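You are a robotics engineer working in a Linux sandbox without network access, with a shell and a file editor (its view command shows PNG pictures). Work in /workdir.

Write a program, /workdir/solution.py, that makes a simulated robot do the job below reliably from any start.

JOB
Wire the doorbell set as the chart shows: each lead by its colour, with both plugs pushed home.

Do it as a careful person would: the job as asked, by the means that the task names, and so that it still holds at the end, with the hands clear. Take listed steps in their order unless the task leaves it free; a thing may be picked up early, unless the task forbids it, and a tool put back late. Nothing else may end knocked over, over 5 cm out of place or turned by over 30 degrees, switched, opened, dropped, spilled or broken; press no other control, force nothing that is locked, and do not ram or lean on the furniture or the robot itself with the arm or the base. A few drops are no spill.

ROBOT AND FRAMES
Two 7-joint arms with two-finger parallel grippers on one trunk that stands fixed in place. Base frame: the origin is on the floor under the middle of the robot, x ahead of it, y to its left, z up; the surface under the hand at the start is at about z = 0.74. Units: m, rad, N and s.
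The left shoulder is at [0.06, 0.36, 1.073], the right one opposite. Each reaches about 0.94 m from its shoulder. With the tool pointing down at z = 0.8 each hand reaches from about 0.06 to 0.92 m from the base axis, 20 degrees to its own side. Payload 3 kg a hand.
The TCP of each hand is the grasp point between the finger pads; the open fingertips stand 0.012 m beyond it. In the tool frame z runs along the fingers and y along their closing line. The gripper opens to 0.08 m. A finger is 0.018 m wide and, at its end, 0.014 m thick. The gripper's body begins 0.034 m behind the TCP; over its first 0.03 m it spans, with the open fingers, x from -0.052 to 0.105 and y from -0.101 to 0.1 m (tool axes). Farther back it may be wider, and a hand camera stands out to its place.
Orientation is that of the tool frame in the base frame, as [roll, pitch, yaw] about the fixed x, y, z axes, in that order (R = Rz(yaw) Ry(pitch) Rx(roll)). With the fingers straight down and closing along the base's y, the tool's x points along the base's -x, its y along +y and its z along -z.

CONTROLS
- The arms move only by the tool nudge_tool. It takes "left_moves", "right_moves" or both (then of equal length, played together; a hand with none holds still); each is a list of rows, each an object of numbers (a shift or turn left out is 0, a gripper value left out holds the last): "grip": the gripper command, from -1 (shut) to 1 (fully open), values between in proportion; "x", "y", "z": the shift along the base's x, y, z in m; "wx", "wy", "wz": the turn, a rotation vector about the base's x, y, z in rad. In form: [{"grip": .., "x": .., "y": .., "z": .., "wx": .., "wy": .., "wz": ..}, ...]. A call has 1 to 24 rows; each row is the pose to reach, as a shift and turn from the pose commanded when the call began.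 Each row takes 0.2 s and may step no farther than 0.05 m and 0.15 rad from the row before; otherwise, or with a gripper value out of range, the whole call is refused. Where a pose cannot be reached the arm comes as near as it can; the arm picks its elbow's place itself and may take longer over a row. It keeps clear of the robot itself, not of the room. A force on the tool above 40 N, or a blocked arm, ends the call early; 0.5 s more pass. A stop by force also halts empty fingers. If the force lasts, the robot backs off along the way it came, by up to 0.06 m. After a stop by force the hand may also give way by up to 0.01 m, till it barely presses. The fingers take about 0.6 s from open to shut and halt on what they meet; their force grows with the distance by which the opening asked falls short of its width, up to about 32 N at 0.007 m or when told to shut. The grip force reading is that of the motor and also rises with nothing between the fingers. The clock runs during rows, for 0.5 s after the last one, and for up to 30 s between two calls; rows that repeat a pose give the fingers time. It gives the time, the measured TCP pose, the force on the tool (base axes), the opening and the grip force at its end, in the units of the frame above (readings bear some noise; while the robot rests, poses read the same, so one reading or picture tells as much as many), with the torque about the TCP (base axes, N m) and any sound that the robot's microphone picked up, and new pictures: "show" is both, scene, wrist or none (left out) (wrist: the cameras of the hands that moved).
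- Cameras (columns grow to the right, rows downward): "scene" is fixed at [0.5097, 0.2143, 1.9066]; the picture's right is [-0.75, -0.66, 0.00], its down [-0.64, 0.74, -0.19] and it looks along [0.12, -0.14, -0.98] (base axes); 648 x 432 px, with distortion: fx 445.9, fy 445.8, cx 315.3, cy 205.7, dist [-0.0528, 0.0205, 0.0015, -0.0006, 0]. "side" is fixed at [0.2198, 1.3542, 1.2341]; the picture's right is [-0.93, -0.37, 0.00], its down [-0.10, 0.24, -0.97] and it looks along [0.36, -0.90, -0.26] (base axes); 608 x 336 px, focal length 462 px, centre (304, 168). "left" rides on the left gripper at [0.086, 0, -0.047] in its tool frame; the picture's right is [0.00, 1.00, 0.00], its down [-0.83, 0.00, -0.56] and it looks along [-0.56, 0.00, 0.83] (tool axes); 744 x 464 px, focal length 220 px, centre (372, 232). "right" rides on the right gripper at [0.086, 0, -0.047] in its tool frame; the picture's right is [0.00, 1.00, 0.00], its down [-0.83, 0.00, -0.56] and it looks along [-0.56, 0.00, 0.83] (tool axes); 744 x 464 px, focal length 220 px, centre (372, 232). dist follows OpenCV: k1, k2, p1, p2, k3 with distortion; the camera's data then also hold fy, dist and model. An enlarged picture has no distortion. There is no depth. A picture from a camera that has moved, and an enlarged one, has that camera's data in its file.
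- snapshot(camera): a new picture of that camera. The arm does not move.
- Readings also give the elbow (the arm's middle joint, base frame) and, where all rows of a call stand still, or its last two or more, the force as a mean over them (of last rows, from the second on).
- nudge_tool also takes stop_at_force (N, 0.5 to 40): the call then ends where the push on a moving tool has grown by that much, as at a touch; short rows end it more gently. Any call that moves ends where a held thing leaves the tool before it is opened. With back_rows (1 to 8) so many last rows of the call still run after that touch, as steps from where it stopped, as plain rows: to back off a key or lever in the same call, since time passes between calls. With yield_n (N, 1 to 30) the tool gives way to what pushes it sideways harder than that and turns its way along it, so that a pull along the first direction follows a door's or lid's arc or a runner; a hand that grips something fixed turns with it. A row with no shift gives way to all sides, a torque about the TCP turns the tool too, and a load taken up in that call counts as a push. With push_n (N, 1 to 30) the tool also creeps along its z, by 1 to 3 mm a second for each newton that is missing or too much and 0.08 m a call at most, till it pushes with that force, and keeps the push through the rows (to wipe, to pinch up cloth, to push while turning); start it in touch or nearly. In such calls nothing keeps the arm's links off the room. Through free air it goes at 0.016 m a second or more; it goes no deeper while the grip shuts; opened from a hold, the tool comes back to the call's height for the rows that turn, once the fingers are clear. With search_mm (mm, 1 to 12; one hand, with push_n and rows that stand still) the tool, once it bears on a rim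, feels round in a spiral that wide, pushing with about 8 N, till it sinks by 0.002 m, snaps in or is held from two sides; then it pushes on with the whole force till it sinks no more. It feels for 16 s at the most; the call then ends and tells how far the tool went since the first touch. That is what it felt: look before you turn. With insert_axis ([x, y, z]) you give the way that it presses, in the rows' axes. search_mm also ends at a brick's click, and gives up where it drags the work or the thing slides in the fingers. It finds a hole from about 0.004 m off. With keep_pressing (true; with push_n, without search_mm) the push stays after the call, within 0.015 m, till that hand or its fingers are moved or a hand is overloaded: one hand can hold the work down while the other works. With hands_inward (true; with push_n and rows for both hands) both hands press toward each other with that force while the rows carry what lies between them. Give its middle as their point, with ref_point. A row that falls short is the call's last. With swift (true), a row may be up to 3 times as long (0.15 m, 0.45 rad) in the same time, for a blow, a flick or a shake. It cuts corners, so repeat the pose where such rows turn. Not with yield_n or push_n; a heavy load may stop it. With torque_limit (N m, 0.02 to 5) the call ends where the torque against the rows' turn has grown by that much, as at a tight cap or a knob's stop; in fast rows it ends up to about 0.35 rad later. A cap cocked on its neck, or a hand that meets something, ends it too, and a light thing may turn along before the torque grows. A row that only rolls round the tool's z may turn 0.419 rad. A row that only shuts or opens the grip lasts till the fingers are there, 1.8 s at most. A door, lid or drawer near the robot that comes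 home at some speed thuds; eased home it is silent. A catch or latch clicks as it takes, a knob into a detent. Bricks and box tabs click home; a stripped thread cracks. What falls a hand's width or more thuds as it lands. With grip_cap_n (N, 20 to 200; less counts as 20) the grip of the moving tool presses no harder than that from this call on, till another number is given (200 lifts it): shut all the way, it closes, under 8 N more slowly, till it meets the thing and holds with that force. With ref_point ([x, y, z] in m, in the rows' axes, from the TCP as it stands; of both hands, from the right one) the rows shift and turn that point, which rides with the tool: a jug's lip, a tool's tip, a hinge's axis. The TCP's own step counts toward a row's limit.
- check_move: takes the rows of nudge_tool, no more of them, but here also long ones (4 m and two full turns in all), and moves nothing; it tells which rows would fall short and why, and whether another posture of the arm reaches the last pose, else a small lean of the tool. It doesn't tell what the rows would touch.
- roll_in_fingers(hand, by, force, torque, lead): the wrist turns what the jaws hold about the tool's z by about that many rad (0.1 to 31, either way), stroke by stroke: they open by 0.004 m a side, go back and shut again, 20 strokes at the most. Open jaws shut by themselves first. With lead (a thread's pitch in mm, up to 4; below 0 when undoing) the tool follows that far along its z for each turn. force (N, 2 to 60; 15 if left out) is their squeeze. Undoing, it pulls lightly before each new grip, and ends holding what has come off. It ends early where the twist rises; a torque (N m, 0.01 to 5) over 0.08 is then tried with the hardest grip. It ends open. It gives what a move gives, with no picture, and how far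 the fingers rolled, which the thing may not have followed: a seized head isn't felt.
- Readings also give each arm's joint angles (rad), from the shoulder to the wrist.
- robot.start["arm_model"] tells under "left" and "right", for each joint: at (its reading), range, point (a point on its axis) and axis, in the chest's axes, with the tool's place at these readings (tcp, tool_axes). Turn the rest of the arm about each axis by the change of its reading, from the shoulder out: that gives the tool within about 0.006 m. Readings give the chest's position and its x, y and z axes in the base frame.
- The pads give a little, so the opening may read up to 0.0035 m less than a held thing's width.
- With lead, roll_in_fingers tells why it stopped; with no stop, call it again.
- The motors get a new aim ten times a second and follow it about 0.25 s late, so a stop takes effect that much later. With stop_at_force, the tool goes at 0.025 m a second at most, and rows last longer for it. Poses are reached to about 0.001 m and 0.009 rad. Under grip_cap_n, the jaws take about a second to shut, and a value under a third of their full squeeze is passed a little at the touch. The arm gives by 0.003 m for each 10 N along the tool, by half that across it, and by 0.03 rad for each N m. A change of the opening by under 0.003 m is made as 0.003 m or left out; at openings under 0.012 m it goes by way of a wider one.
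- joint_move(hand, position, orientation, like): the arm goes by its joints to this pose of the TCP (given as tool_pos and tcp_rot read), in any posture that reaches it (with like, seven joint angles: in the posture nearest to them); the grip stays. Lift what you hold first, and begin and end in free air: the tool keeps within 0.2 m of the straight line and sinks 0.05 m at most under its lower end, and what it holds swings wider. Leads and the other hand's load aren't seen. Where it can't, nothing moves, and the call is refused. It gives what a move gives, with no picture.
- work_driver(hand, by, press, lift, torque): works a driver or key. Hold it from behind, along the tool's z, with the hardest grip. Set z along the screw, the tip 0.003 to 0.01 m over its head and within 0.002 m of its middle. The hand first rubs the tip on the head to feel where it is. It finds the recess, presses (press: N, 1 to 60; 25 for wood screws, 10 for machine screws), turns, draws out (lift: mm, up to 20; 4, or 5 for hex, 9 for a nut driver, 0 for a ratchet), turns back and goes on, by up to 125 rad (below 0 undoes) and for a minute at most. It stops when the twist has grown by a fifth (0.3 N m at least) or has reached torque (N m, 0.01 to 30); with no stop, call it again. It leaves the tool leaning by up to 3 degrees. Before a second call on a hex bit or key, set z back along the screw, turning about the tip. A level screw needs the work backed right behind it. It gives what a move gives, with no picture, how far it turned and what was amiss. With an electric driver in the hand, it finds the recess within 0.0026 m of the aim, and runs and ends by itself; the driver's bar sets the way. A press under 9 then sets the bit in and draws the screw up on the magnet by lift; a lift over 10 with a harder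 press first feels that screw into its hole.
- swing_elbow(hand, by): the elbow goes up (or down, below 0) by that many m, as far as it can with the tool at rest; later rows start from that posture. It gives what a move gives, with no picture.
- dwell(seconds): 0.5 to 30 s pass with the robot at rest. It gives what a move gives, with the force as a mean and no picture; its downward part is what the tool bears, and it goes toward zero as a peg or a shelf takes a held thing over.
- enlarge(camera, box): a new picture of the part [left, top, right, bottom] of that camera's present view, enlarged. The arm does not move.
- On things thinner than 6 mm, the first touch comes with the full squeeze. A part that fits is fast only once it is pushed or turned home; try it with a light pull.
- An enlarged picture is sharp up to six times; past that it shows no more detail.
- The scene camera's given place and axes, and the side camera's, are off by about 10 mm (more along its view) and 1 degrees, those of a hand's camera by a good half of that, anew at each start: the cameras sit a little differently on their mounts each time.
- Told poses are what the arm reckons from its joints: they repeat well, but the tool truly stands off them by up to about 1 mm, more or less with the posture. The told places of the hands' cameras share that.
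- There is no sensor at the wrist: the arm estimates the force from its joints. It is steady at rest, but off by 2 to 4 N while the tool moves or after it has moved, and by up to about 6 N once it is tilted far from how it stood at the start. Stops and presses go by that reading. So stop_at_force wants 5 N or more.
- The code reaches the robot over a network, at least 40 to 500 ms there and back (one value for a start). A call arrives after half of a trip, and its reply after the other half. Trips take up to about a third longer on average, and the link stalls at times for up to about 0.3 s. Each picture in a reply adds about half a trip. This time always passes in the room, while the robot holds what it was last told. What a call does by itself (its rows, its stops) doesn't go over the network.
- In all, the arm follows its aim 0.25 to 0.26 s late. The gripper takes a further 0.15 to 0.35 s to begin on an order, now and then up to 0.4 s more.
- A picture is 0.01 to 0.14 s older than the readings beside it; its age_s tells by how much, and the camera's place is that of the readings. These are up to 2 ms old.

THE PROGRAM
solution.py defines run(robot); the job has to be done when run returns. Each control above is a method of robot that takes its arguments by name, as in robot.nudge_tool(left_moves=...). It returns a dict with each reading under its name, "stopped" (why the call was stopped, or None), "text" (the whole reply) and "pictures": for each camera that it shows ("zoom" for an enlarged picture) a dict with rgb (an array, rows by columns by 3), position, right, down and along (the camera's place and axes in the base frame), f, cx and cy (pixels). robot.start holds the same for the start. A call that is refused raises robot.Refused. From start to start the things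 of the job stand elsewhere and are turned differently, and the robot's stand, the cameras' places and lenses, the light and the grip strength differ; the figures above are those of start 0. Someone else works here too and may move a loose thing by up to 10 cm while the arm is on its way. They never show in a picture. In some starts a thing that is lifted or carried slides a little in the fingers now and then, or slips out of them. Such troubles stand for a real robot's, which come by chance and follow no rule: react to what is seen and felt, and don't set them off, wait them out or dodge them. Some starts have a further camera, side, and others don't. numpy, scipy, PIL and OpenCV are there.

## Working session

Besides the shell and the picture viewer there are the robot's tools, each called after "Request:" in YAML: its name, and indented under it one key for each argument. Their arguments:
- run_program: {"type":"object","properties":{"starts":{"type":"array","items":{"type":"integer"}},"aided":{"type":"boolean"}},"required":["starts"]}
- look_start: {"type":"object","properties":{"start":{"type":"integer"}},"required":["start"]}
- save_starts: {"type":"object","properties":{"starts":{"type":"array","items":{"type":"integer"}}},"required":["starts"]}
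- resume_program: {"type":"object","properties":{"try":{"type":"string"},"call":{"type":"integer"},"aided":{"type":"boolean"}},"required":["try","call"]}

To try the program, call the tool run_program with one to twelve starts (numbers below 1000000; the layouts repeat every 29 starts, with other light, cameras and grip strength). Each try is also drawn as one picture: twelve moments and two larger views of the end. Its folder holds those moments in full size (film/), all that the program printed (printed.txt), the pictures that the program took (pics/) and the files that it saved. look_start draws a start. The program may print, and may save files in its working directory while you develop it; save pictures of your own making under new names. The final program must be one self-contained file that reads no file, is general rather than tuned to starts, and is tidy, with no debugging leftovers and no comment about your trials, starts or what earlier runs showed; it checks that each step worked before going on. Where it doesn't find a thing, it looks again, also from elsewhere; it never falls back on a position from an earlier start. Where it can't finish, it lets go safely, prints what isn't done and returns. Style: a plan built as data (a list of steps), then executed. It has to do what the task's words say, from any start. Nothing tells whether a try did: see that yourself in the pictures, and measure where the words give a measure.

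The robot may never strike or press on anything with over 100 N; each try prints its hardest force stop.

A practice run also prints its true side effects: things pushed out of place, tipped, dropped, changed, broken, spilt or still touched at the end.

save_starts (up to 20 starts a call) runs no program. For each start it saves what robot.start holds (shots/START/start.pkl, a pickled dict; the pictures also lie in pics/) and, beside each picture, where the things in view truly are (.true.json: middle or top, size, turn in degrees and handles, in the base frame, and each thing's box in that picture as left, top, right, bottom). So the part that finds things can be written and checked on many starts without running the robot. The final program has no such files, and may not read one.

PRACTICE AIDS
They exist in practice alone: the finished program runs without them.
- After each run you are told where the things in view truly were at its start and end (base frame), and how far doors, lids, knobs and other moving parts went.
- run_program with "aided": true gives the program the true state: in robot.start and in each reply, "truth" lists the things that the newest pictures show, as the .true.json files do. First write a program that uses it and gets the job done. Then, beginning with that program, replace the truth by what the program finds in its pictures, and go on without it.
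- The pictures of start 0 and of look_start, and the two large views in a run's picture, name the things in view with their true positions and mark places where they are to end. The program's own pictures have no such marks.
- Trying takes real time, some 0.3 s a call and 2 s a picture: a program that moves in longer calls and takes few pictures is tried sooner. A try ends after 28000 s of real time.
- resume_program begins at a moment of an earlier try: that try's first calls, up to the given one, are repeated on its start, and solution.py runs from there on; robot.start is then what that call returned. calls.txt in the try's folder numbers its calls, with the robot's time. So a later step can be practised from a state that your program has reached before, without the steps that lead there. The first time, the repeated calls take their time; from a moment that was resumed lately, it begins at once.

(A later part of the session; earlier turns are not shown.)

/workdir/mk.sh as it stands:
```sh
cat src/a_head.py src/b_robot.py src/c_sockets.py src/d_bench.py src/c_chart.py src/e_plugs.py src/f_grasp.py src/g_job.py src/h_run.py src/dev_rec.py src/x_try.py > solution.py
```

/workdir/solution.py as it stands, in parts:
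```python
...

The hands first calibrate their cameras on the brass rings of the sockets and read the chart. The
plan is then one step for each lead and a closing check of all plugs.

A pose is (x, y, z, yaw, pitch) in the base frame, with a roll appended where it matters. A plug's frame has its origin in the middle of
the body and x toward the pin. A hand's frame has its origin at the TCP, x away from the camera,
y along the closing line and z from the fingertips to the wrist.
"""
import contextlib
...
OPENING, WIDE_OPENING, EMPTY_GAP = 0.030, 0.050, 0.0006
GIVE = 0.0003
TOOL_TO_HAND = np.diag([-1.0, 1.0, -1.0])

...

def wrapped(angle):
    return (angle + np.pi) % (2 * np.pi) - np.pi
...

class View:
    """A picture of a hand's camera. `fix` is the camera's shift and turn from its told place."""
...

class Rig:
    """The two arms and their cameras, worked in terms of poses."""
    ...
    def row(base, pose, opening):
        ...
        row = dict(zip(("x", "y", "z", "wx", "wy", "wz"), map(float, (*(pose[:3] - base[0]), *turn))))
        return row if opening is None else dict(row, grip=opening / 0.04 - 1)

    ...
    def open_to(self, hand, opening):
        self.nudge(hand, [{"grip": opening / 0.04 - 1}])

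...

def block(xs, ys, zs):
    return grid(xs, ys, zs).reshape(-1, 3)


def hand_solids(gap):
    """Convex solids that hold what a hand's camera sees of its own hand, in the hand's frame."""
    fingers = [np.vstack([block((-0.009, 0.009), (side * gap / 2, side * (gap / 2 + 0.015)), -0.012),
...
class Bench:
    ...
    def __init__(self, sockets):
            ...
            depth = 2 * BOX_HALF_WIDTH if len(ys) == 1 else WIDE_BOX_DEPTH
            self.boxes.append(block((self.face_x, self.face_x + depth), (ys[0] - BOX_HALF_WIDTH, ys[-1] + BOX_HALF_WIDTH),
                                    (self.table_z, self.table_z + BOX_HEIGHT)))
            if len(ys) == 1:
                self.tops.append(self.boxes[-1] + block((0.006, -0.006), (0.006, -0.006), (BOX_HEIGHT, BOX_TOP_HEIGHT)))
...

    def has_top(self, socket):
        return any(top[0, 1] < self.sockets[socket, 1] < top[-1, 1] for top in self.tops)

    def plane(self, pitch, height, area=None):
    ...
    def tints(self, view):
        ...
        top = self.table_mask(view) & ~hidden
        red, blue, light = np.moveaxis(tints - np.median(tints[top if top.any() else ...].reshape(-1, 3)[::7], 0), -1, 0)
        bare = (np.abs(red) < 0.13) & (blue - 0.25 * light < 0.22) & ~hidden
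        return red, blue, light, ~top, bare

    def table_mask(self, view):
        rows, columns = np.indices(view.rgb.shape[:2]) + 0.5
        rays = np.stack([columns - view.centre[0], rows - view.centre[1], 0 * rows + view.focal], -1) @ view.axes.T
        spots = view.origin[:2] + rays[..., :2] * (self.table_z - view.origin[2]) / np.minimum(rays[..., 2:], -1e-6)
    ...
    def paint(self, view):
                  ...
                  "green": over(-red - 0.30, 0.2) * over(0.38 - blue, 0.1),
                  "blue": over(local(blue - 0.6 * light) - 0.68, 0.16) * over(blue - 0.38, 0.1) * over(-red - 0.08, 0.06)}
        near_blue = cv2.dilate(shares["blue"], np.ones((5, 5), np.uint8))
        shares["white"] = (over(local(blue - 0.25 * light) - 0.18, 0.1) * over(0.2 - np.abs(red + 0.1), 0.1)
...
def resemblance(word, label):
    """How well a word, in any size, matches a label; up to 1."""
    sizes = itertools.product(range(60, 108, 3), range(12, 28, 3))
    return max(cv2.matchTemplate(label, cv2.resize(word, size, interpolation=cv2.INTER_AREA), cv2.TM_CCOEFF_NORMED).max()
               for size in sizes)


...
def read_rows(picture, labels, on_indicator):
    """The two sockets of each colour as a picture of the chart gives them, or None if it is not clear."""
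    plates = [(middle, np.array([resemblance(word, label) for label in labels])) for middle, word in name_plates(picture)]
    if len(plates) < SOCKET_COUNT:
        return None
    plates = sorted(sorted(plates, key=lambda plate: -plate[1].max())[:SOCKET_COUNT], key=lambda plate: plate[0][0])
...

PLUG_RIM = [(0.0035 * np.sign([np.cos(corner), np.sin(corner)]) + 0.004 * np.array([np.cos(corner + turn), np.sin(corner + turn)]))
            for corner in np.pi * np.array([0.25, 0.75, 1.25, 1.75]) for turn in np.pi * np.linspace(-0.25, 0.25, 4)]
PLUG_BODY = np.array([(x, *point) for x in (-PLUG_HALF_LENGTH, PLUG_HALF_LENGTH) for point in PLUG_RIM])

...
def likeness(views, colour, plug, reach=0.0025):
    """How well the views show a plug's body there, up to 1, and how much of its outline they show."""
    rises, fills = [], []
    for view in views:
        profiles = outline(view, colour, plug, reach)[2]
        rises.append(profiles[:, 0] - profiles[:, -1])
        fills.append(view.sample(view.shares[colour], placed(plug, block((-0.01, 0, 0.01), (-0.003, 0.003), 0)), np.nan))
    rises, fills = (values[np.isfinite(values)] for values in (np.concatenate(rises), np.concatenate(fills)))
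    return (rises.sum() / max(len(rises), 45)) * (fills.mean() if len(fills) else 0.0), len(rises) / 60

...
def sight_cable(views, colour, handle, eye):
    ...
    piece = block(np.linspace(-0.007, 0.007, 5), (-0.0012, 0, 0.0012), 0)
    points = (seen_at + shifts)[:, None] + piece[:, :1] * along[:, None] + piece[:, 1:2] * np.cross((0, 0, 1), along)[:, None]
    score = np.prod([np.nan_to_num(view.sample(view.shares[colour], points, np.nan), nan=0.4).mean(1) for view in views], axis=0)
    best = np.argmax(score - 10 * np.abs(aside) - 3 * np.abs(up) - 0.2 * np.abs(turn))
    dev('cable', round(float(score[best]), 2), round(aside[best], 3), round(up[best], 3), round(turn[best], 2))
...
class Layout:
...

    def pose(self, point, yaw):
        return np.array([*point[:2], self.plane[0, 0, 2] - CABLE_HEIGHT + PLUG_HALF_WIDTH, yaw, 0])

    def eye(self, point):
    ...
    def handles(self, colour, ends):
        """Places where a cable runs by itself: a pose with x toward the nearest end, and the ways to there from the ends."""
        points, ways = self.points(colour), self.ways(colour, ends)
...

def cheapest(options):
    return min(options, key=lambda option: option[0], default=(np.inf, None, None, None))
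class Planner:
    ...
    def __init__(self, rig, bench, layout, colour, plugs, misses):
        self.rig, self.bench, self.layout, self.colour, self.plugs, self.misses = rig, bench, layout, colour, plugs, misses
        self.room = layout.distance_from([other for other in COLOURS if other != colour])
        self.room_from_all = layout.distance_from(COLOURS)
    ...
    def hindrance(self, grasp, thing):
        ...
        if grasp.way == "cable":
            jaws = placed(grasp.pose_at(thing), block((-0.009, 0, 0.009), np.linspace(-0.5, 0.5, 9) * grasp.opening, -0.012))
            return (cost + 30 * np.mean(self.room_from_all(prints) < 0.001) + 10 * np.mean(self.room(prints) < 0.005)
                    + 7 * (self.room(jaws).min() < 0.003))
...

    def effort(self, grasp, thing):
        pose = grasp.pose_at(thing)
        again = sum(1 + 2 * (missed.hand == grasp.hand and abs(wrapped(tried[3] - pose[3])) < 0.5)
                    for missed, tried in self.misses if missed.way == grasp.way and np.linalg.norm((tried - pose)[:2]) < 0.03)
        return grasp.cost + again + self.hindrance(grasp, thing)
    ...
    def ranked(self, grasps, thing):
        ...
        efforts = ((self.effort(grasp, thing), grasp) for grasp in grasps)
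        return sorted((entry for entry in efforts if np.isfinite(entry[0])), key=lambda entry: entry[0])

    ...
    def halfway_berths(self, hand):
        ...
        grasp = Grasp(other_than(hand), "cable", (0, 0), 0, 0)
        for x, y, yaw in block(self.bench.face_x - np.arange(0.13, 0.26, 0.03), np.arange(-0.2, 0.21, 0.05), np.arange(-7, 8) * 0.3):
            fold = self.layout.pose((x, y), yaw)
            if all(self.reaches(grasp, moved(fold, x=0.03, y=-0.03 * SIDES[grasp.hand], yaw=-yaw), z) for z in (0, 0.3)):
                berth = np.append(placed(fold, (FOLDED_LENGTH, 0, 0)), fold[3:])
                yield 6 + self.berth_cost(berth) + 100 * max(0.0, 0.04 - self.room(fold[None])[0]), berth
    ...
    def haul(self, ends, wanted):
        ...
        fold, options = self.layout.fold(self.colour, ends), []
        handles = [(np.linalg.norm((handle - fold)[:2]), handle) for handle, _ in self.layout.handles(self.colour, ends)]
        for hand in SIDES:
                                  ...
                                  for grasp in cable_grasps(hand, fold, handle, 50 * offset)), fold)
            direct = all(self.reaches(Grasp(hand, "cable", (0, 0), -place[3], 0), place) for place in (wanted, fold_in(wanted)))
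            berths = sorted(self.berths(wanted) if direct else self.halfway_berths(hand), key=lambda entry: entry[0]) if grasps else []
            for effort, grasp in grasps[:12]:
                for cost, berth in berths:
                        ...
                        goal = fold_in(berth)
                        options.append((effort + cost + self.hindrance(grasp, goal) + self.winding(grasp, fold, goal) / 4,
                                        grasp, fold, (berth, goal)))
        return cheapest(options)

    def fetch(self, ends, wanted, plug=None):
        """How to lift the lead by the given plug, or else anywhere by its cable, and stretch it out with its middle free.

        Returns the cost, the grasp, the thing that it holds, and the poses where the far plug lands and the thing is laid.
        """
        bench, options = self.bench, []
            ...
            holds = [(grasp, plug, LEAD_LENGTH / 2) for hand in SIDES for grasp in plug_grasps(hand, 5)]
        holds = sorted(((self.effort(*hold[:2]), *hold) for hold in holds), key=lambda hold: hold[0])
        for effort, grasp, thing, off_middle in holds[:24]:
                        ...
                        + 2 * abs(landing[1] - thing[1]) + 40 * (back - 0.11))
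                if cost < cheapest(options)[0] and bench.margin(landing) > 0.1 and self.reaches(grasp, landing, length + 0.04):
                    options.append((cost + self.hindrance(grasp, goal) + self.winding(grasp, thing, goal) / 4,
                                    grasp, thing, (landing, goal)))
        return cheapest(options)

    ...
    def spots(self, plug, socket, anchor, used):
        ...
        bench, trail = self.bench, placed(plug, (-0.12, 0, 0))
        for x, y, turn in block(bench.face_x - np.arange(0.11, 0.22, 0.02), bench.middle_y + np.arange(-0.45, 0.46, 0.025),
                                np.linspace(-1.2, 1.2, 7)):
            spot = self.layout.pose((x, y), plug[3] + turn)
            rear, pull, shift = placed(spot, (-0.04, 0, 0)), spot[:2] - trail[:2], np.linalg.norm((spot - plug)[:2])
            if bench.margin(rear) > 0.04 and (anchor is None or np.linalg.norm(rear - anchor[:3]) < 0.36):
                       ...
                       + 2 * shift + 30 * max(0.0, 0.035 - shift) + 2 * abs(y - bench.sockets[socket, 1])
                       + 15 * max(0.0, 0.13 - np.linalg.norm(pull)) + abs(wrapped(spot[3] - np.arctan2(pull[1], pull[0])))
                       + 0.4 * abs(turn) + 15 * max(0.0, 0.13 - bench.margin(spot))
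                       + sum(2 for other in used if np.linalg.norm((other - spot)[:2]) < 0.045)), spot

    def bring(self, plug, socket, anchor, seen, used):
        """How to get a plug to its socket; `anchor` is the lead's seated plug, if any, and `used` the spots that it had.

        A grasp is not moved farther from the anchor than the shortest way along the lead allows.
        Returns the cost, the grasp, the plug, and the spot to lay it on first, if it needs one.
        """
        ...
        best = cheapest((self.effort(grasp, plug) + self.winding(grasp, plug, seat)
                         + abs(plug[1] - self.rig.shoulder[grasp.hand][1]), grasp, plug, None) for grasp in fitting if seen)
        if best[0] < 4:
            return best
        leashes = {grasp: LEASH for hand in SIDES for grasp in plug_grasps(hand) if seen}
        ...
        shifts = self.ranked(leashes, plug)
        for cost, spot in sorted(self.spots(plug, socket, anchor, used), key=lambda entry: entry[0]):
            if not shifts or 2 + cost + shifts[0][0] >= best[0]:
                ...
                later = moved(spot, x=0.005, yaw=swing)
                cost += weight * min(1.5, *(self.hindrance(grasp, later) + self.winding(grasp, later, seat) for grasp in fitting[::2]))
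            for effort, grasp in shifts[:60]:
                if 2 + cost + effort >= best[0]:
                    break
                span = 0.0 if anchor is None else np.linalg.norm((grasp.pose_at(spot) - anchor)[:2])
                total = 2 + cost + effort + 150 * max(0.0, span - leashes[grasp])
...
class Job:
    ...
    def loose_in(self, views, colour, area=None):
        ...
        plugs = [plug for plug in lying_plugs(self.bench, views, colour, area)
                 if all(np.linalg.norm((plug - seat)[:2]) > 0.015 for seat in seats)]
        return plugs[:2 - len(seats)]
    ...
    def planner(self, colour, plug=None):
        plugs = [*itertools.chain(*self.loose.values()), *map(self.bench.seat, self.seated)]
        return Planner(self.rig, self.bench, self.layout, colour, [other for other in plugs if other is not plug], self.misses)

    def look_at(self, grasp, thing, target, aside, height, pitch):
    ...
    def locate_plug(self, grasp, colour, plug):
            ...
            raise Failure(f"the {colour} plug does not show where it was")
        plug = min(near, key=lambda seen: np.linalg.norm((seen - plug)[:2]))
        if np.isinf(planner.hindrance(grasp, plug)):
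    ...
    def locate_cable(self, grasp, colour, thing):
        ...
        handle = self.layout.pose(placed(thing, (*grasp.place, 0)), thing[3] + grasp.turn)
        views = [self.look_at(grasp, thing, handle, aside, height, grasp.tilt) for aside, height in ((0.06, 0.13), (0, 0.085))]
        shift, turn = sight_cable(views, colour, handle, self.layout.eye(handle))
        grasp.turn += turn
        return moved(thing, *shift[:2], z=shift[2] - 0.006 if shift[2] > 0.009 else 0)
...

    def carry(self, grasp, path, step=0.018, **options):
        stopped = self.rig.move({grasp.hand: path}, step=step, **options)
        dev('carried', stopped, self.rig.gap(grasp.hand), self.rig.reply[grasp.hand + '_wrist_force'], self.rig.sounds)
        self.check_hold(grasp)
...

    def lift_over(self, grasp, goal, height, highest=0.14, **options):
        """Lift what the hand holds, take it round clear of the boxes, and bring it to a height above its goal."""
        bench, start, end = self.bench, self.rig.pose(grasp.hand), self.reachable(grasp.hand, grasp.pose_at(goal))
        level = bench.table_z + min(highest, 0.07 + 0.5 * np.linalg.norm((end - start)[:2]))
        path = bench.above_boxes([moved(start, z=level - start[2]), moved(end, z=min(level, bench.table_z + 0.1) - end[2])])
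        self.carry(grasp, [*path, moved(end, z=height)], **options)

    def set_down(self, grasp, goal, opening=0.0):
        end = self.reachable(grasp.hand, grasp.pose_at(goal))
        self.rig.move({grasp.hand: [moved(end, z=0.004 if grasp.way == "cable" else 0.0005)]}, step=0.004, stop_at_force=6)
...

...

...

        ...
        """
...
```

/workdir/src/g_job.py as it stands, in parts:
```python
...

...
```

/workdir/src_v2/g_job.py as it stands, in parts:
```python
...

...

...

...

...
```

```bash
cd /workdir && cp solution.py /tmp/v5_dev.py && python - <<'EOF'
from edit import sub
sub('a_head','''The hands first calibrate their cameras on the brass rings of the sockets and read the chart. The
plan is then one step for each lead and a closing check of all plugs.

A pose is (x, y, z, yaw, pitch) in the base frame, with a roll appended where it matters. A plug's frame has its origin in the middle of
the body and x toward the pin. A hand's frame has its origin at the TCP, x away from the camera,
y along the closing line and z from the fingertips to the wrist.
''','''The hands first calibrate their cameras on the brass rings of the sockets and read the chart. From
that a plan is made: lay the leads out side by side, plug them in one by one, and press every plug
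home once more. Each step looks at the table, acts and looks again until it has worked.

A pose is (x, y, z, yaw, pitch) in the base frame, with a roll appended where it matters. A plug's
frame has its origin in the middle of the body and x toward the pin. A hand's frame has its origin
at the TCP, x away from the camera, y along the closing line and z from the fingertips to the wrist.
''')
sub('a_head','''GIVE = 0.0003
''','''GIVE_PER_NEWTON = 0.0003
''')
sub('g_job','* GIVE,','* GIVE_PER_NEWTON,')
sub('a_head','''def wrapped(angle):''','''def apart(one, other):
    """The distance between two points or poses, as seen from above."""
    return np.hypot(one[0] - other[0], one[1] - other[1])


def wrapped(angle):''')
sub('a_head','''class View:''','''def block(xs, ys, zs):
    """All combinations of the coordinates, as a list of points."""
    return grid(xs, ys, zs).reshape(-1, 3)


class View:''')
sub('d_bench','''def block(xs, ys, zs):
    return grid(xs, ys, zs).reshape(-1, 3)


''','')
sub('c_chart','''    sizes = itertools.product(range(60, 108, 3), range(12, 28, 3))
    return max(cv2.matchTemplate(label, cv2.resize(word, size, interpolation=cv2.INTER_AREA), cv2.TM_CCOEFF_NORMED).max()
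               for size in sizes)
''','''    sizes = itertools.product(range(60, 108, 3), range(12, 28, 3))
    words = (cv2.resize(word, size, interpolation=cv2.INTER_AREA) for size in sizes)
    return max(cv2.matchTemplate(label, sized, cv2.TM_CCOEFF_NORMED).max() for sized in words)
''')
sub('c_chart','''    plates = [(middle, np.array([resemblance(word, label) for label in labels])) for middle, word in name_plates(picture)]
''','''    plates = [(middle, np.array([resemblance(word, label) for label in labels]))
              for middle, word in name_plates(picture)]
''')
sub('d_bench','''            self.boxes.append(block((self.face_x, self.face_x + depth), (ys[0] - BOX_HALF_WIDTH, ys[-1] + BOX_HALF_WIDTH),
                                    (self.table_z, self.table_z + BOX_HEIGHT)))
''','''            sides = (ys[0] - BOX_HALF_WIDTH, ys[-1] + BOX_HALF_WIDTH)
            self.boxes.append(block((0, depth), sides, (0, BOX_HEIGHT)) + (self.face_x, 0, self.table_z))
''')
sub('d_bench','''        red, blue, light = np.moveaxis(tints - np.median(tints[top if top.any() else ...].reshape(-1, 3)[::7], 0), -1, 0)
''','''        usual = np.median(tints[top if top.any() else ...].reshape(-1, 3)[::7], axis=0)
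        red, blue, light = np.moveaxis(tints - usual, -1, 0)
''')
sub('d_bench','''                  "blue": over(local(blue - 0.6 * light) - 0.68, 0.16) * over(blue - 0.38, 0.1) * over(-red - 0.08, 0.06)}
''','''                  "blue": (over(local(blue - 0.6 * light) - 0.68, 0.16) * over(blue - 0.38, 0.1)
                           * over(-red - 0.08, 0.06))}
''')
sub('d_bench','''    def table_mask(self, view):
''','''    def table_mask(self, view):
        """The mask of the pixels that look at the table's top, short of its bright edges."""
''')
sub('d_bench','''    def has_top(self, socket):
''','''    def has_top(self, socket):
        """Whether a socket is on one of the narrow boxes, which carry a button or a bell on top."""
''')
sub('e_plugs','''PLUG_RIM = [(0.0035 * np.sign([np.cos(corner), np.sin(corner)]) + 0.004 * np.array([np.cos(corner + turn), np.sin(corner + turn)]))
            for corner in np.pi * np.array([0.25, 0.75, 1.25, 1.75]) for turn in np.pi * np.linspace(-0.25, 0.25, 4)]
''','''PLUG_RIM = [0.0035 * np.sign([np.cos(corner), np.sin(corner)]) + 0.004 * np.array([np.cos(angle), np.sin(angle)])
            for corner in np.pi * np.array([0.25, 0.75, 1.25, 1.75])
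            for angle in corner + np.pi * np.linspace(-0.25, 0.25, 4)]
''')
sub('e_plugs','''    """How well the views show a plug's body there, up to 1, and how much of its outline they show."""
    rises, fills = [], []
''','''    """How well the views show a plug's body there, up to 1."""
    rises, fills, core = [], [], placed(plug, block((-0.01, 0, 0.01), (-0.003, 0.003), 0))
''')
sub('e_plugs','''view.sample(view.shares[colour], placed(plug, block((-0.01, 0, 0.01), (-0.003, 0.003), 0)), np.nan))''','''view.sample(view.shares[colour], core, np.nan))''')
sub('e_plugs','''(fills.mean() if len(fills) else 0.0), len(rises) / 60''','''(fills.mean() if len(fills) else 0.0)''')
import re
for f in ('e_plugs','g_job'):
    s=open(f'src/{f}.py').read()
    s,n=re.subn(r'(likeness\([^()]*\))\[0\]',r'\1',s); print(f,n)
    open(f'src/{f}.py','w').write(s)
sub('e_plugs','''    points = (seen_at + shifts)[:, None] + piece[:, :1] * along[:, None] + piece[:, 1:2] * np.cross((0, 0, 1), along)[:, None]
    score = np.prod([np.nan_to_num(view.sample(view.shares[colour], points, np.nan), nan=0.4).mean(1) for view in views], axis=0)
''','''    across = np.cross((0, 0, 1), along)
    points = (seen_at + shifts)[:, None] + piece[:, :1] * along[:, None] + piece[:, 1:2] * across[:, None]
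    shares = np.array([view.sample(view.shares[colour], points, np.nan) for view in views])
    score = np.nan_to_num(shares, nan=0.4).mean(2).prod(0)
''')
sub('e_plugs','''        """Places where a cable runs by itself: a pose with x toward the nearest end, and the ways to there from the ends."""''','''        """Places where a cable runs by itself: a pose with x toward the nearest end, and the way from each end."""''')
sub('e_plugs','''    def pose(self, point, yaw):
''','''    def pose(self, point, yaw):
        """The pose of a plug that lies flat on the table there."""
''')
sub('f_grasp','''        self.rig, self.bench, self.layout, self.colour, self.plugs, self.misses = rig, bench, layout, colour, plugs, misses
''','''        self.rig, self.bench, self.layout = rig, bench, layout
        self.colour, self.plugs, self.misses = colour, plugs, misses
''')
sub('f_grasp','''            jaws = placed(grasp.pose_at(thing), block((-0.009, 0, 0.009), np.linspace(-0.5, 0.5, 9) * grasp.opening, -0.012))
''','''            between = np.linspace(-0.5, 0.5, 9) * grasp.opening
            jaws = placed(grasp.pose_at(thing), block((-0.009, 0, 0.009), between, -0.012))
''')
sub('f_grasp','''    def effort(self, grasp, thing):
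''','''    def effort(self, grasp, thing):
        """The whole cost of a grasp, which grows with each like one that has missed."""
''')
sub('f_grasp','''np.linalg.norm((tried - pose)[:2]) < 0.03''','''apart(tried, pose) < 0.03''')
sub('f_grasp','''        for x, y, yaw in block(self.bench.face_x - np.arange(0.13, 0.26, 0.03), np.arange(-0.2, 0.21, 0.05), np.arange(-7, 8) * 0.3):
            fold = self.layout.pose((x, y), yaw)
            if all(self.reaches(grasp, moved(fold, x=0.03, y=-0.03 * SIDES[grasp.hand], yaw=-yaw), z) for z in (0, 0.3)):
''','''        for back, y, yaw in block(np.arange(0.13, 0.26, 0.03), np.arange(-0.2, 0.21, 0.05), np.arange(-7, 8) * 0.3):
            fold = self.layout.pose((self.bench.face_x - back, y), yaw)
            farthest = moved(fold, x=0.03, y=-0.03 * SIDES[grasp.hand], yaw=-yaw)
            if self.reaches(grasp, farthest) and self.reaches(grasp, farthest, 0.3):
''')
sub('f_grasp','''[(np.linalg.norm((handle - fold)[:2]), handle) for''','''[(apart(handle, fold), handle) for''')
sub('f_grasp','''            direct = all(self.reaches(Grasp(hand, "cable", (0, 0), -place[3], 0), place) for place in (wanted, fold_in(wanted)))
            berths = sorted(self.berths(wanted) if direct else self.halfway_berths(hand), key=lambda entry: entry[0]) if grasps else []
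''','''            if not grasps:
                continue
            upright_grasp = Grasp(hand, "cable", (0, 0), -wanted[3], 0)
            direct = self.reaches(upright_grasp, wanted) and self.reaches(upright_grasp, fold_in(wanted))
            berths = by_cost(self.berths(wanted) if direct else self.halfway_berths(hand))
''')
sub('f_grasp','''                        options.append((effort + cost + self.hindrance(grasp, goal) + self.winding(grasp, fold, goal) / 4,
                                        grasp, fold, (berth, goal)))
''','''                        cost += effort + self.hindrance(grasp, goal) + self.winding(grasp, fold, goal) / 4
                        options.append((cost, grasp, fold, (berth, goal)))
''')
sub('f_grasp','''def cheapest(options):''','''def by_cost(options):
    """Options are tuples that begin with their cost."""
    return sorted(options, key=lambda option: option[0])


def cheapest(options):''')
sub('f_grasp','''return sorted((entry for entry in efforts if np.isfinite(entry[0])), key=lambda entry: entry[0])''','''return by_cost(entry for entry in efforts if np.isfinite(entry[0]))''')
sub('f_grasp','''        """How to lift the lead by the given plug, or else anywhere by its cable, and stretch it out with its middle free.

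        Returns the cost, the grasp, the thing that it holds, and the poses where the far plug lands and the thing is laid.
''','''        """How to lift the lead by the given plug, or else by its cable, and stretch it out with its middle free.

        Returns the cost, the grasp, the thing held, and the poses where the far plug lands and the thing is laid.
''')
sub('f_grasp','''holds = sorted(((self.effort(*hold[:2]), *hold) for hold in holds), key=lambda hold: hold[0])''','''holds = by_cost((self.effort(*hold[:2]), *hold) for hold in holds)''')
sub('f_grasp','''                if cost < cheapest(options)[0] and bench.margin(landing) > 0.1 and self.reaches(grasp, landing, length + 0.04):
                    options.append((cost + self.hindrance(grasp, goal) + self.winding(grasp, thing, goal) / 4,
                                    grasp, thing, (landing, goal)))
''','''                promising = cost < cheapest(options)[0] and bench.margin(landing) > 0.1
                if promising and self.reaches(grasp, landing, length + 0.04):
                    cost += self.hindrance(grasp, goal) + self.winding(grasp, thing, goal) / 4
                    options.append((cost, grasp, thing, (landing, goal)))
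''')
sub('f_grasp','''        for x, y, turn in block(bench.face_x - np.arange(0.11, 0.22, 0.02), bench.middle_y + np.arange(-0.45, 0.46, 0.025),
                                np.linspace(-1.2, 1.2, 7)):
''','''        xs, ys = bench.face_x - np.arange(0.11, 0.22, 0.02), bench.middle_y + np.arange(-0.45, 0.46, 0.025)
        for x, y, turn in block(xs, ys, np.linspace(-1.2, 1.2, 7)):
''')
sub('f_grasp','''np.linalg.norm((spot - plug)[:2])''','''apart(spot, plug)''')
sub('f_grasp','''                       + 15 * max(0.0, 0.13 - np.linalg.norm(pull)) + abs(wrapped(spot[3] - np.arctan2(pull[1], pull[0])))
                       + 0.4 * abs(turn) + 15 * max(0.0, 0.13 - bench.margin(spot))
                       + sum(2 for other in used if np.linalg.norm((other - spot)[:2]) < 0.045)), spot
''','''                       + 15 * max(0.0, 0.13 - np.linalg.norm(pull)) + 15 * max(0.0, 0.13 - bench.margin(spot))
                       + abs(wrapped(spot[3] - np.arctan2(pull[1], pull[0]))) + 0.4 * abs(turn)
                       + sum(2 for other in used if apart(other, spot) < 0.045)), spot
''')
sub('f_grasp','''        """How to get a plug to its socket; `anchor` is the lead's seated plug, if any, and `used` the spots that it had.

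        A grasp is not moved farther from the anchor than the shortest way along the lead allows.
''','''        """How to get a plug to its socket; unless it was `seen` itself, only its cable can be taken.

        `anchor` is the lead's seated plug, if any, and `used` are the spots that the plug has had. A
        grasp is not moved farther from the anchor than the shortest way along the lead allows.
''')
sub('f_grasp','''                         + abs(plug[1] - self.rig.shoulder[grasp.hand][1]), grasp, plug, None) for grasp in fitting if seen)
''','''                         + abs(plug[1] - self.rig.shoulder[grasp.hand][1]), grasp, plug, None)
                        for grasp in fitting if seen)
''')
sub('f_grasp','''sorted(self.spots(plug, socket, anchor, used), key=lambda entry: entry[0])''','''by_cost(self.spots(plug, socket, anchor, used))''')
sub('f_grasp','''                cost += weight * min(1.5, *(self.hindrance(grasp, later) + self.winding(grasp, later, seat) for grasp in fitting[::2]))
''','''                onward = [self.hindrance(grasp, later) + self.winding(grasp, later, seat) for grasp in fitting[::2]]
                cost += weight * min([1.5, *onward])
''')
sub('f_grasp','''np.linalg.norm((grasp.pose_at(spot) - anchor)[:2])''','''apart(grasp.pose_at(spot), anchor)''')
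sub('g_job','''        plugs = [*itertools.chain(*self.loose.values()), *map(self.bench.seat, self.seated)]
        return Planner(self.rig, self.bench, self.layout, colour, [other for other in plugs if other is not plug], self.misses)
''','''        """A planner for a lead, which keeps the hand off all plugs but the given one."""
        plugs = [*itertools.chain(*self.loose.values()), *map(self.bench.seat, self.seated)]
        others = [other for other in plugs if other is not plug]
        return Planner(self.rig, self.bench, self.layout, colour, others, self.misses)
''')
sub('g_job','''np.linalg.norm((plug - seat)[:2])''','''apart(plug, seat)''')
sub('g_job','''np.linalg.norm((seen - plug)[:2])''','''apart(seen, plug)''')
sub('g_job','''        views = [self.look_at(grasp, thing, handle, aside, height, grasp.tilt) for aside, height in ((0.06, 0.13), (0, 0.085))]
''','''        views = [self.look_at(grasp, thing, handle, aside, height, grasp.tilt)
                 for aside, height in ((0.06, 0.13), (0, 0.085))]
''')
sub('g_job','''    def lift_over(self, grasp, goal, height, highest=0.14, **options):
        """Lift what the hand holds, take it round clear of the boxes, and bring it to a height above its goal."""
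        bench, start, end = self.bench, self.rig.pose(grasp.hand), self.reachable(grasp.hand, grasp.pose_at(goal))
        level = bench.table_z + min(highest, 0.07 + 0.5 * np.linalg.norm((end - start)[:2]))
        path = bench.above_boxes([moved(start, z=level - start[2]), moved(end, z=min(level, bench.table_z + 0.1) - end[2])])
        self.carry(grasp, [*path, moved(end, z=height)], **options)

    def set_down(self, grasp, goal, opening=0.0):
        end = self.reachable(grasp.hand, grasp.pose_at(goal))
        self.rig.move({grasp.hand: [moved(end, z=0.004 if grasp.way == "cable" else 0.0005)]}, step=0.004, stop_at_force=6)
''','''    def lift_over(self, grasp, goal, height):
        """Lift what the hand holds, take it round clear of the boxes, and bring it to a height above its goal."""
        bench, start, end = self.bench, self.rig.pose(grasp.hand), self.reachable(grasp.hand, grasp.pose_at(goal))
        level = bench.table_z + min(0.14, 0.07 + 0.5 * apart(start, end))
        path = [moved(start, z=level - start[2]), moved(end, z=min(level, bench.table_z + 0.1) - end[2])]
        self.carry(grasp, [*bench.above_boxes(path), moved(end, z=height)])

    def set_down(self, grasp, goal, opening=0.0):
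        end = moved(self.reachable(grasp.hand, grasp.pose_at(goal)), z=0.004 if grasp.way == "cable" else 0.0005)
        self.rig.move({grasp.hand: [end]}, step=0.004, stop_at_force=6)
''')
sub('g_job','''    def carry(self, grasp, path, step=0.018, **options):
        stopped = self.rig.move({grasp.hand: path}, step=step, **options)
''','''    def carry(self, grasp, path, step=0.018):
        """Move what the hand holds, and make sure that it has come along."""
        stopped = self.rig.move({grasp.hand: path}, step=step)
''')
sub('g_job','''        distance = max(np.linalg.norm((plug - berth)[:2]) for plug in plugs)''','''        distance = max(apart(plug, berth) for plug in plugs)''')
sub('g_job','''        apart = np.linalg.norm((plugs[0] - plugs[1])[:2])
        dev('lies', colour, hauls, np.array([distance, turn, room, apart]))
''','''        dev('lies', colour, hauls, np.array([distance, turn, room, apart(*plugs)]))
''')
sub('g_job','''and apart > 0.038''','''and apart(*plugs) > 0.038''')
sub('g_job','''            other = cheapest(self.planner(colour, plug).fetch(ends, wanted, plug) for plug in (None, *self.loose[colour]))
''','''            other = cheapest(self.planner(colour, plug).fetch(ends, wanted, plug)
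                             for plug in (None, *self.loose[colour]))
''')
sub('g_job','''        It is taken by its fold, to be laid folded; where no hand can get at the fold, it is stretched out first.
''','''        It is taken by its fold, to be laid folded. Where no hand can get at the fold, or the hands
        keep missing it, the lead is stretched out first.
''')
sub('g_job','''np.linalg.norm((route[1] - route[0])[:2])''','''apart(*route)''')
sub('g_job','''        self.carry(grasp, [moved(start, z=0.09), moved(above, z=0.7 * height), moved(above, z=height), moved(landing, z=height)], 0.025)
''','''        hoist = [moved(start, z=0.09), moved(above, z=0.7 * height), moved(above, z=height)]
        self.carry(grasp, [*hoist, moved(landing, z=height)], 0.025)
''')
sub('g_job','''        stopped = rig.nudge(hand, [{"x": press / 2}, {"x": press}, {"x": press}, {"x": press, "grip": OPENING / 0.04 - 1}])
        dev('left', stopped, ''','''        rig.nudge(hand, [{"x": press / 2}, {"x": press}, {"x": press}, {"x": press, "grip": grip_for(OPENING)}])
        dev('left', rig.reply['stopped'], ''')
sub('b_robot','''class Rig:''','''def grip_for(opening):
    """The gripper command for an opening."""
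    return opening / 0.04 - 1


class Rig:''')
sub('b_robot','grip=opening / 0.04 - 1)','grip=grip_for(opening))')
sub('b_robot','{"grip": opening / 0.04 - 1}','{"grip": grip_for(opening)}')
sub('g_job','''np.linalg.norm((plug - spot)[:2])''','''apart(plug, spot)''')
sub('g_job','''            options.append((cost + 10 * abs(self.bench.sockets[socket, 1] - plug[1]) - 4 * bool(used), grasp, spot, plug, socket))
        cost, grasp, spot, plug, socket = min(options, key=lambda option: option[0])
''','''            cost += 10 * abs(self.bench.sockets[socket, 1] - plug[1]) - 4 * bool(used)
            options.append((cost, grasp, spot, plug, socket))
        cost, grasp, spot, plug, socket = by_cost(options)[0]
''')
sub('g_job','''        stopped = self.rig.move({grasp.hand: [moved(home, x=0.009)]}, step=0.003, stop_at_force=24)
        dev('push', bool(stopped),''','''        self.rig.move({grasp.hand: [moved(home, x=0.009)]}, step=0.003, stop_at_force=24)
        dev('push', bool(self.rig.reply['stopped']),''')
sub('g_job','''        except Failure as failure:
            dev('FAIL', failure)
            there''','''        except Failure:
            dev('FAIL press')
            there''')
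EOF
awk 'length>120 && !/^ *dev\(/ {print FILENAME":"FNR":"$0}' src/[a-h]_*.py | sed 's/src\///'; grep -n "likeness(" src/*.py | cut -c1-170
```

```text
e_plugs 4
g_job 2
h_run.py:21:    print(f"Not done: the {' and '.join(missing)} lead is not plugged in." if missing else "All leads are wired as the chart shows.")
src/e_plugs.py:25:def likeness(views, colour, plug, reach=0.0025):
src/e_plugs.py:57:    return max(fits, key=lambda plug: likeness(views, colour, plug, 0.0006))[:5]
src/e_plugs.py:90:            plug = max(guesses, key=lambda guess: likeness([view], colour, guess))
src/e_plugs.py:92:            plug = max(guesses, key=lambda guess: likeness([view], colour, guess))
src/e_plugs.py:94:            score = likeness(views, colour, plug)
src/g_job.py:81:        dev('close', plug, [round(float(likeness([view], colour, plug)), 2) for view in views])
src/g_job.py:82:        if min(likeness([view], colour, plug) for view in views) < 0.4:
```

```bash
cd /workdir && python - <<'EOF'
s=open('src/g_job.py').read()
s=s[:s.index('def make_plan')].rstrip()+'\n\n\n'
open('src/g_job.py','w').write(s)
open('src/h_run.py','w').write('''# ---------------------------------------------------------------- the plan

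def make_plan(bench, wiring):
    """The steps of the job, each as its purpose, a method of Job that tells whether it worked, and its arguments.

    No finished lead may come to lie over a loose one. So all leads are first laid side by side, each
    before its own sockets, and each is looked at again before its turn.
    """
    right, middle, left, far_left = order = sorted(wiring, key=lambda colour: sum(wiring[colour]))
    places = ((-0.13, -0.35, 1.05), (-0.135, 0.03, -1.05), (-0.135, 0.25, -1.05), (-0.075, 0.47, -0.8))
    berths = {colour: np.array([bench.face_x + x, bench.middle_y + y, bench.table_z + PLUG_HALF_WIDTH, yaw, 0])
              for colour, (x, y, yaw) in zip(order, places)}
    lay_out = {colour: (f"lay out the {colour} lead", Job.lay_out, colour, berths[colour]) for colour in order}
    plan = [(f"draw the {colour} lead in from the edge", Job.draw_in, colour, berths[colour])
            for colour in (far_left, right, left, middle)]
    plan += [lay_out[colour] for colour in (far_left, right, left, middle, left)]
    for colour in (middle, left, far_left, right):
        plan += [lay_out[colour], (f"plug in the {colour} lead", Job.wire, colour, wiring[colour])]
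    return plan + [("press all plugs home", Job.secure, wiring), ("take the hands away", Job.withdraw)]


def run(robot):
    """Read the chart and carry out the plan; a step that fails does not keep the other leads from being wired."""
    rig = Rig(robot)
    try:
        sockets, views = find_sockets(rig)
        dev('cal', sockets, rig.fix)
        bench = Bench(sockets)
        wiring = read_chart(rig, bench, views)
        dev('wiring', wiring)
    except Failure as failure:
        print(f"Not done: no lead is wired, as {failure}.")
        return
    job = Job(rig, bench)
    for purpose, action, *arguments in make_plan(bench, wiring):
        try:
            if not action(job, *arguments):
                raise Failure("all tries were in vain")
            dev('ok', purpose)
        except Failure as failure:
            dev('GAVE UP', purpose)
            print(f"Could not {purpose}: {failure}.")
    missing = [colour for colour in wiring if len(job.seats(colour)) < 2]
    for colour in missing:
        print(f"Not done: the {colour} lead is not plugged in at both ends.")
    if not missing:
        print("All leads are wired as the chart shows.")
''')
open('mkfinal.sh','w').write('''cat src/a_head.py src/b_robot.py src/c_sockets.py src/d_bench.py src/c_chart.py src/e_plugs.py src/f_grasp.py src/g_job.py src/h_run.py | grep -vE '^ *dev\\(' > "${1:-solution.py}"\n''')
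EOF
sh mkfinal.sh /tmp/final.py && python - <<'EOF'
import ast,re,collections
s=open('/tmp/final.py').read(); t=ast.parse(s)
print(len(s.splitlines()),'lines; dev' ,s.count('dev('), 'max',max(map(len,s.splitlines())))
# names defined once and never used
names=collections.Counter(re.findall(r'[A-Za-z_]\w*',s))
for n in ast.walk(t):
    if isinstance(n,(ast.FunctionDef,ast.ClassDef)) and names[n.name]<2: print('unused def',n.name)
    if isinstance(n,ast.Attribute) and isinstance(n.ctx,ast.Store) and len(re.findall(r'\.'+n.attr+r'\b',s))<2: print('unused attr',n.attr)
for f in ast.walk(t):
    if isinstance(f,ast.FunctionDef):
        st={n.id for n in ast.walk(f) if isinstance(n,ast.Name) and isinstance(n.ctx,ast.Store)}|{a.arg for a in f.args.args}
        ld={n.id for n in ast.walk(f) if isinstance(n,ast.Name) and isinstance(n.ctx,ast.Load)}
        if st-ld-{'_','self'}: print('unused local',f.name,st-ld-{'_','self'})
for n in t.body:
    if isinstance(n,ast.Assign):
        for x in ast.walk(n.targets[0]):
            if isinstance(x,ast.Name) and names[x.id]<2: print('unused const',x.id)
    if isinstance(n,(ast.Import,ast.ImportFrom)):
        for a in n.names:
            if names[a.asname or a.name]<2: print('unused import',a.name)
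# blank-line layout
L=s.splitlines()
for i,l in enumerate(L):
    if re.match(r'(def |class |# -----)',l) and not (L[i-1]=='' and (L[i-2]=='' or L[i-2].startswith('# ---'))): print('blank',i+1,l)
    if i>2 and L[i-1]==L[i-2]==L[i-3]=='' : print('3 blanks',i+1)
EOF
grep -nE "trial|start [0-9]|earlier|debug|TODO|truth|print\(" /tmp/final.py
```

```text
1538 lines; dev 0 max 120
unused def run
unused local recover {'failure'}
unused const PIN_LENGTH
1525:        print(f"Not done: no lead is wired, as {failure}.")
1533:            print(f"Could not {purpose}: {failure}.")
1536:        print(f"Not done: the {colour} lead is not plugged in at both ends.")
1538:        print("All leads are wired as the chart shows.")
```

```bash
cd /workdir && python - <<'EOF'
from edit import sub
sub('a_head','PLUG_HALF_LENGTH, PLUG_HALF_WIDTH, PIN_LENGTH = 0.015, 0.0075, 0.010','PLUG_HALF_LENGTH, PLUG_HALF_WIDTH = 0.015, 0.0075')
sub('g_job','''    def recover(self, failure):
        """Note a failed attempt and free both hands."""
        dev('FAIL', failure)
''','''    def recover(self):
        """Note a failed attempt and free both hands."""
''')
sub('g_job','''            except Failure as failure:
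                self.recover(failure)
''','''            except Failure:
                dev('FAIL', __import__('sys').exc_info()[1])
                self.recover()
''')
EOF
sed -i "s/G=src('a_head','b_robot','c_sockets','d_bench','e_plugs','f_grasp','g_job')/G=src('a_head','b_robot','c_sockets','d_bench','e_plugs','f_grasp','g_job','h_run')/; s/for name,col,b in make_plan/for name,_,col,b in make_plan/" t29.py
sh mk.sh && python t29.py 013_52 013_57 && python t38.py 014_130 262 green 7 4 blue white | tail -1 && rm -rf src_v6 && cp -r src src_v6
```

```text
013_52 green haul 6.3 right cable 0.0 0.3 | 013_52 red haul 1.8 right cable 0.35 0.1 | 013_52 white FETCH0.40 2.0 left cable 0.0 1.6 | 013_52 blue haul 3.3 left cable 0.35 0.1 | 
013_57 green haul 9.6 right cable 0.0 0.4 | 013_57 red haul 1.7 right cable 0.35 0.1 | 013_57 white haul 3.5 left cable 0.0 0.3 | 013_57 blue haul 1.6 left cable 0.0 0.5 | 
10.964521482292847 left ends (0, 0) [0.588 0.245 0.748 1.248 0.   ]
```

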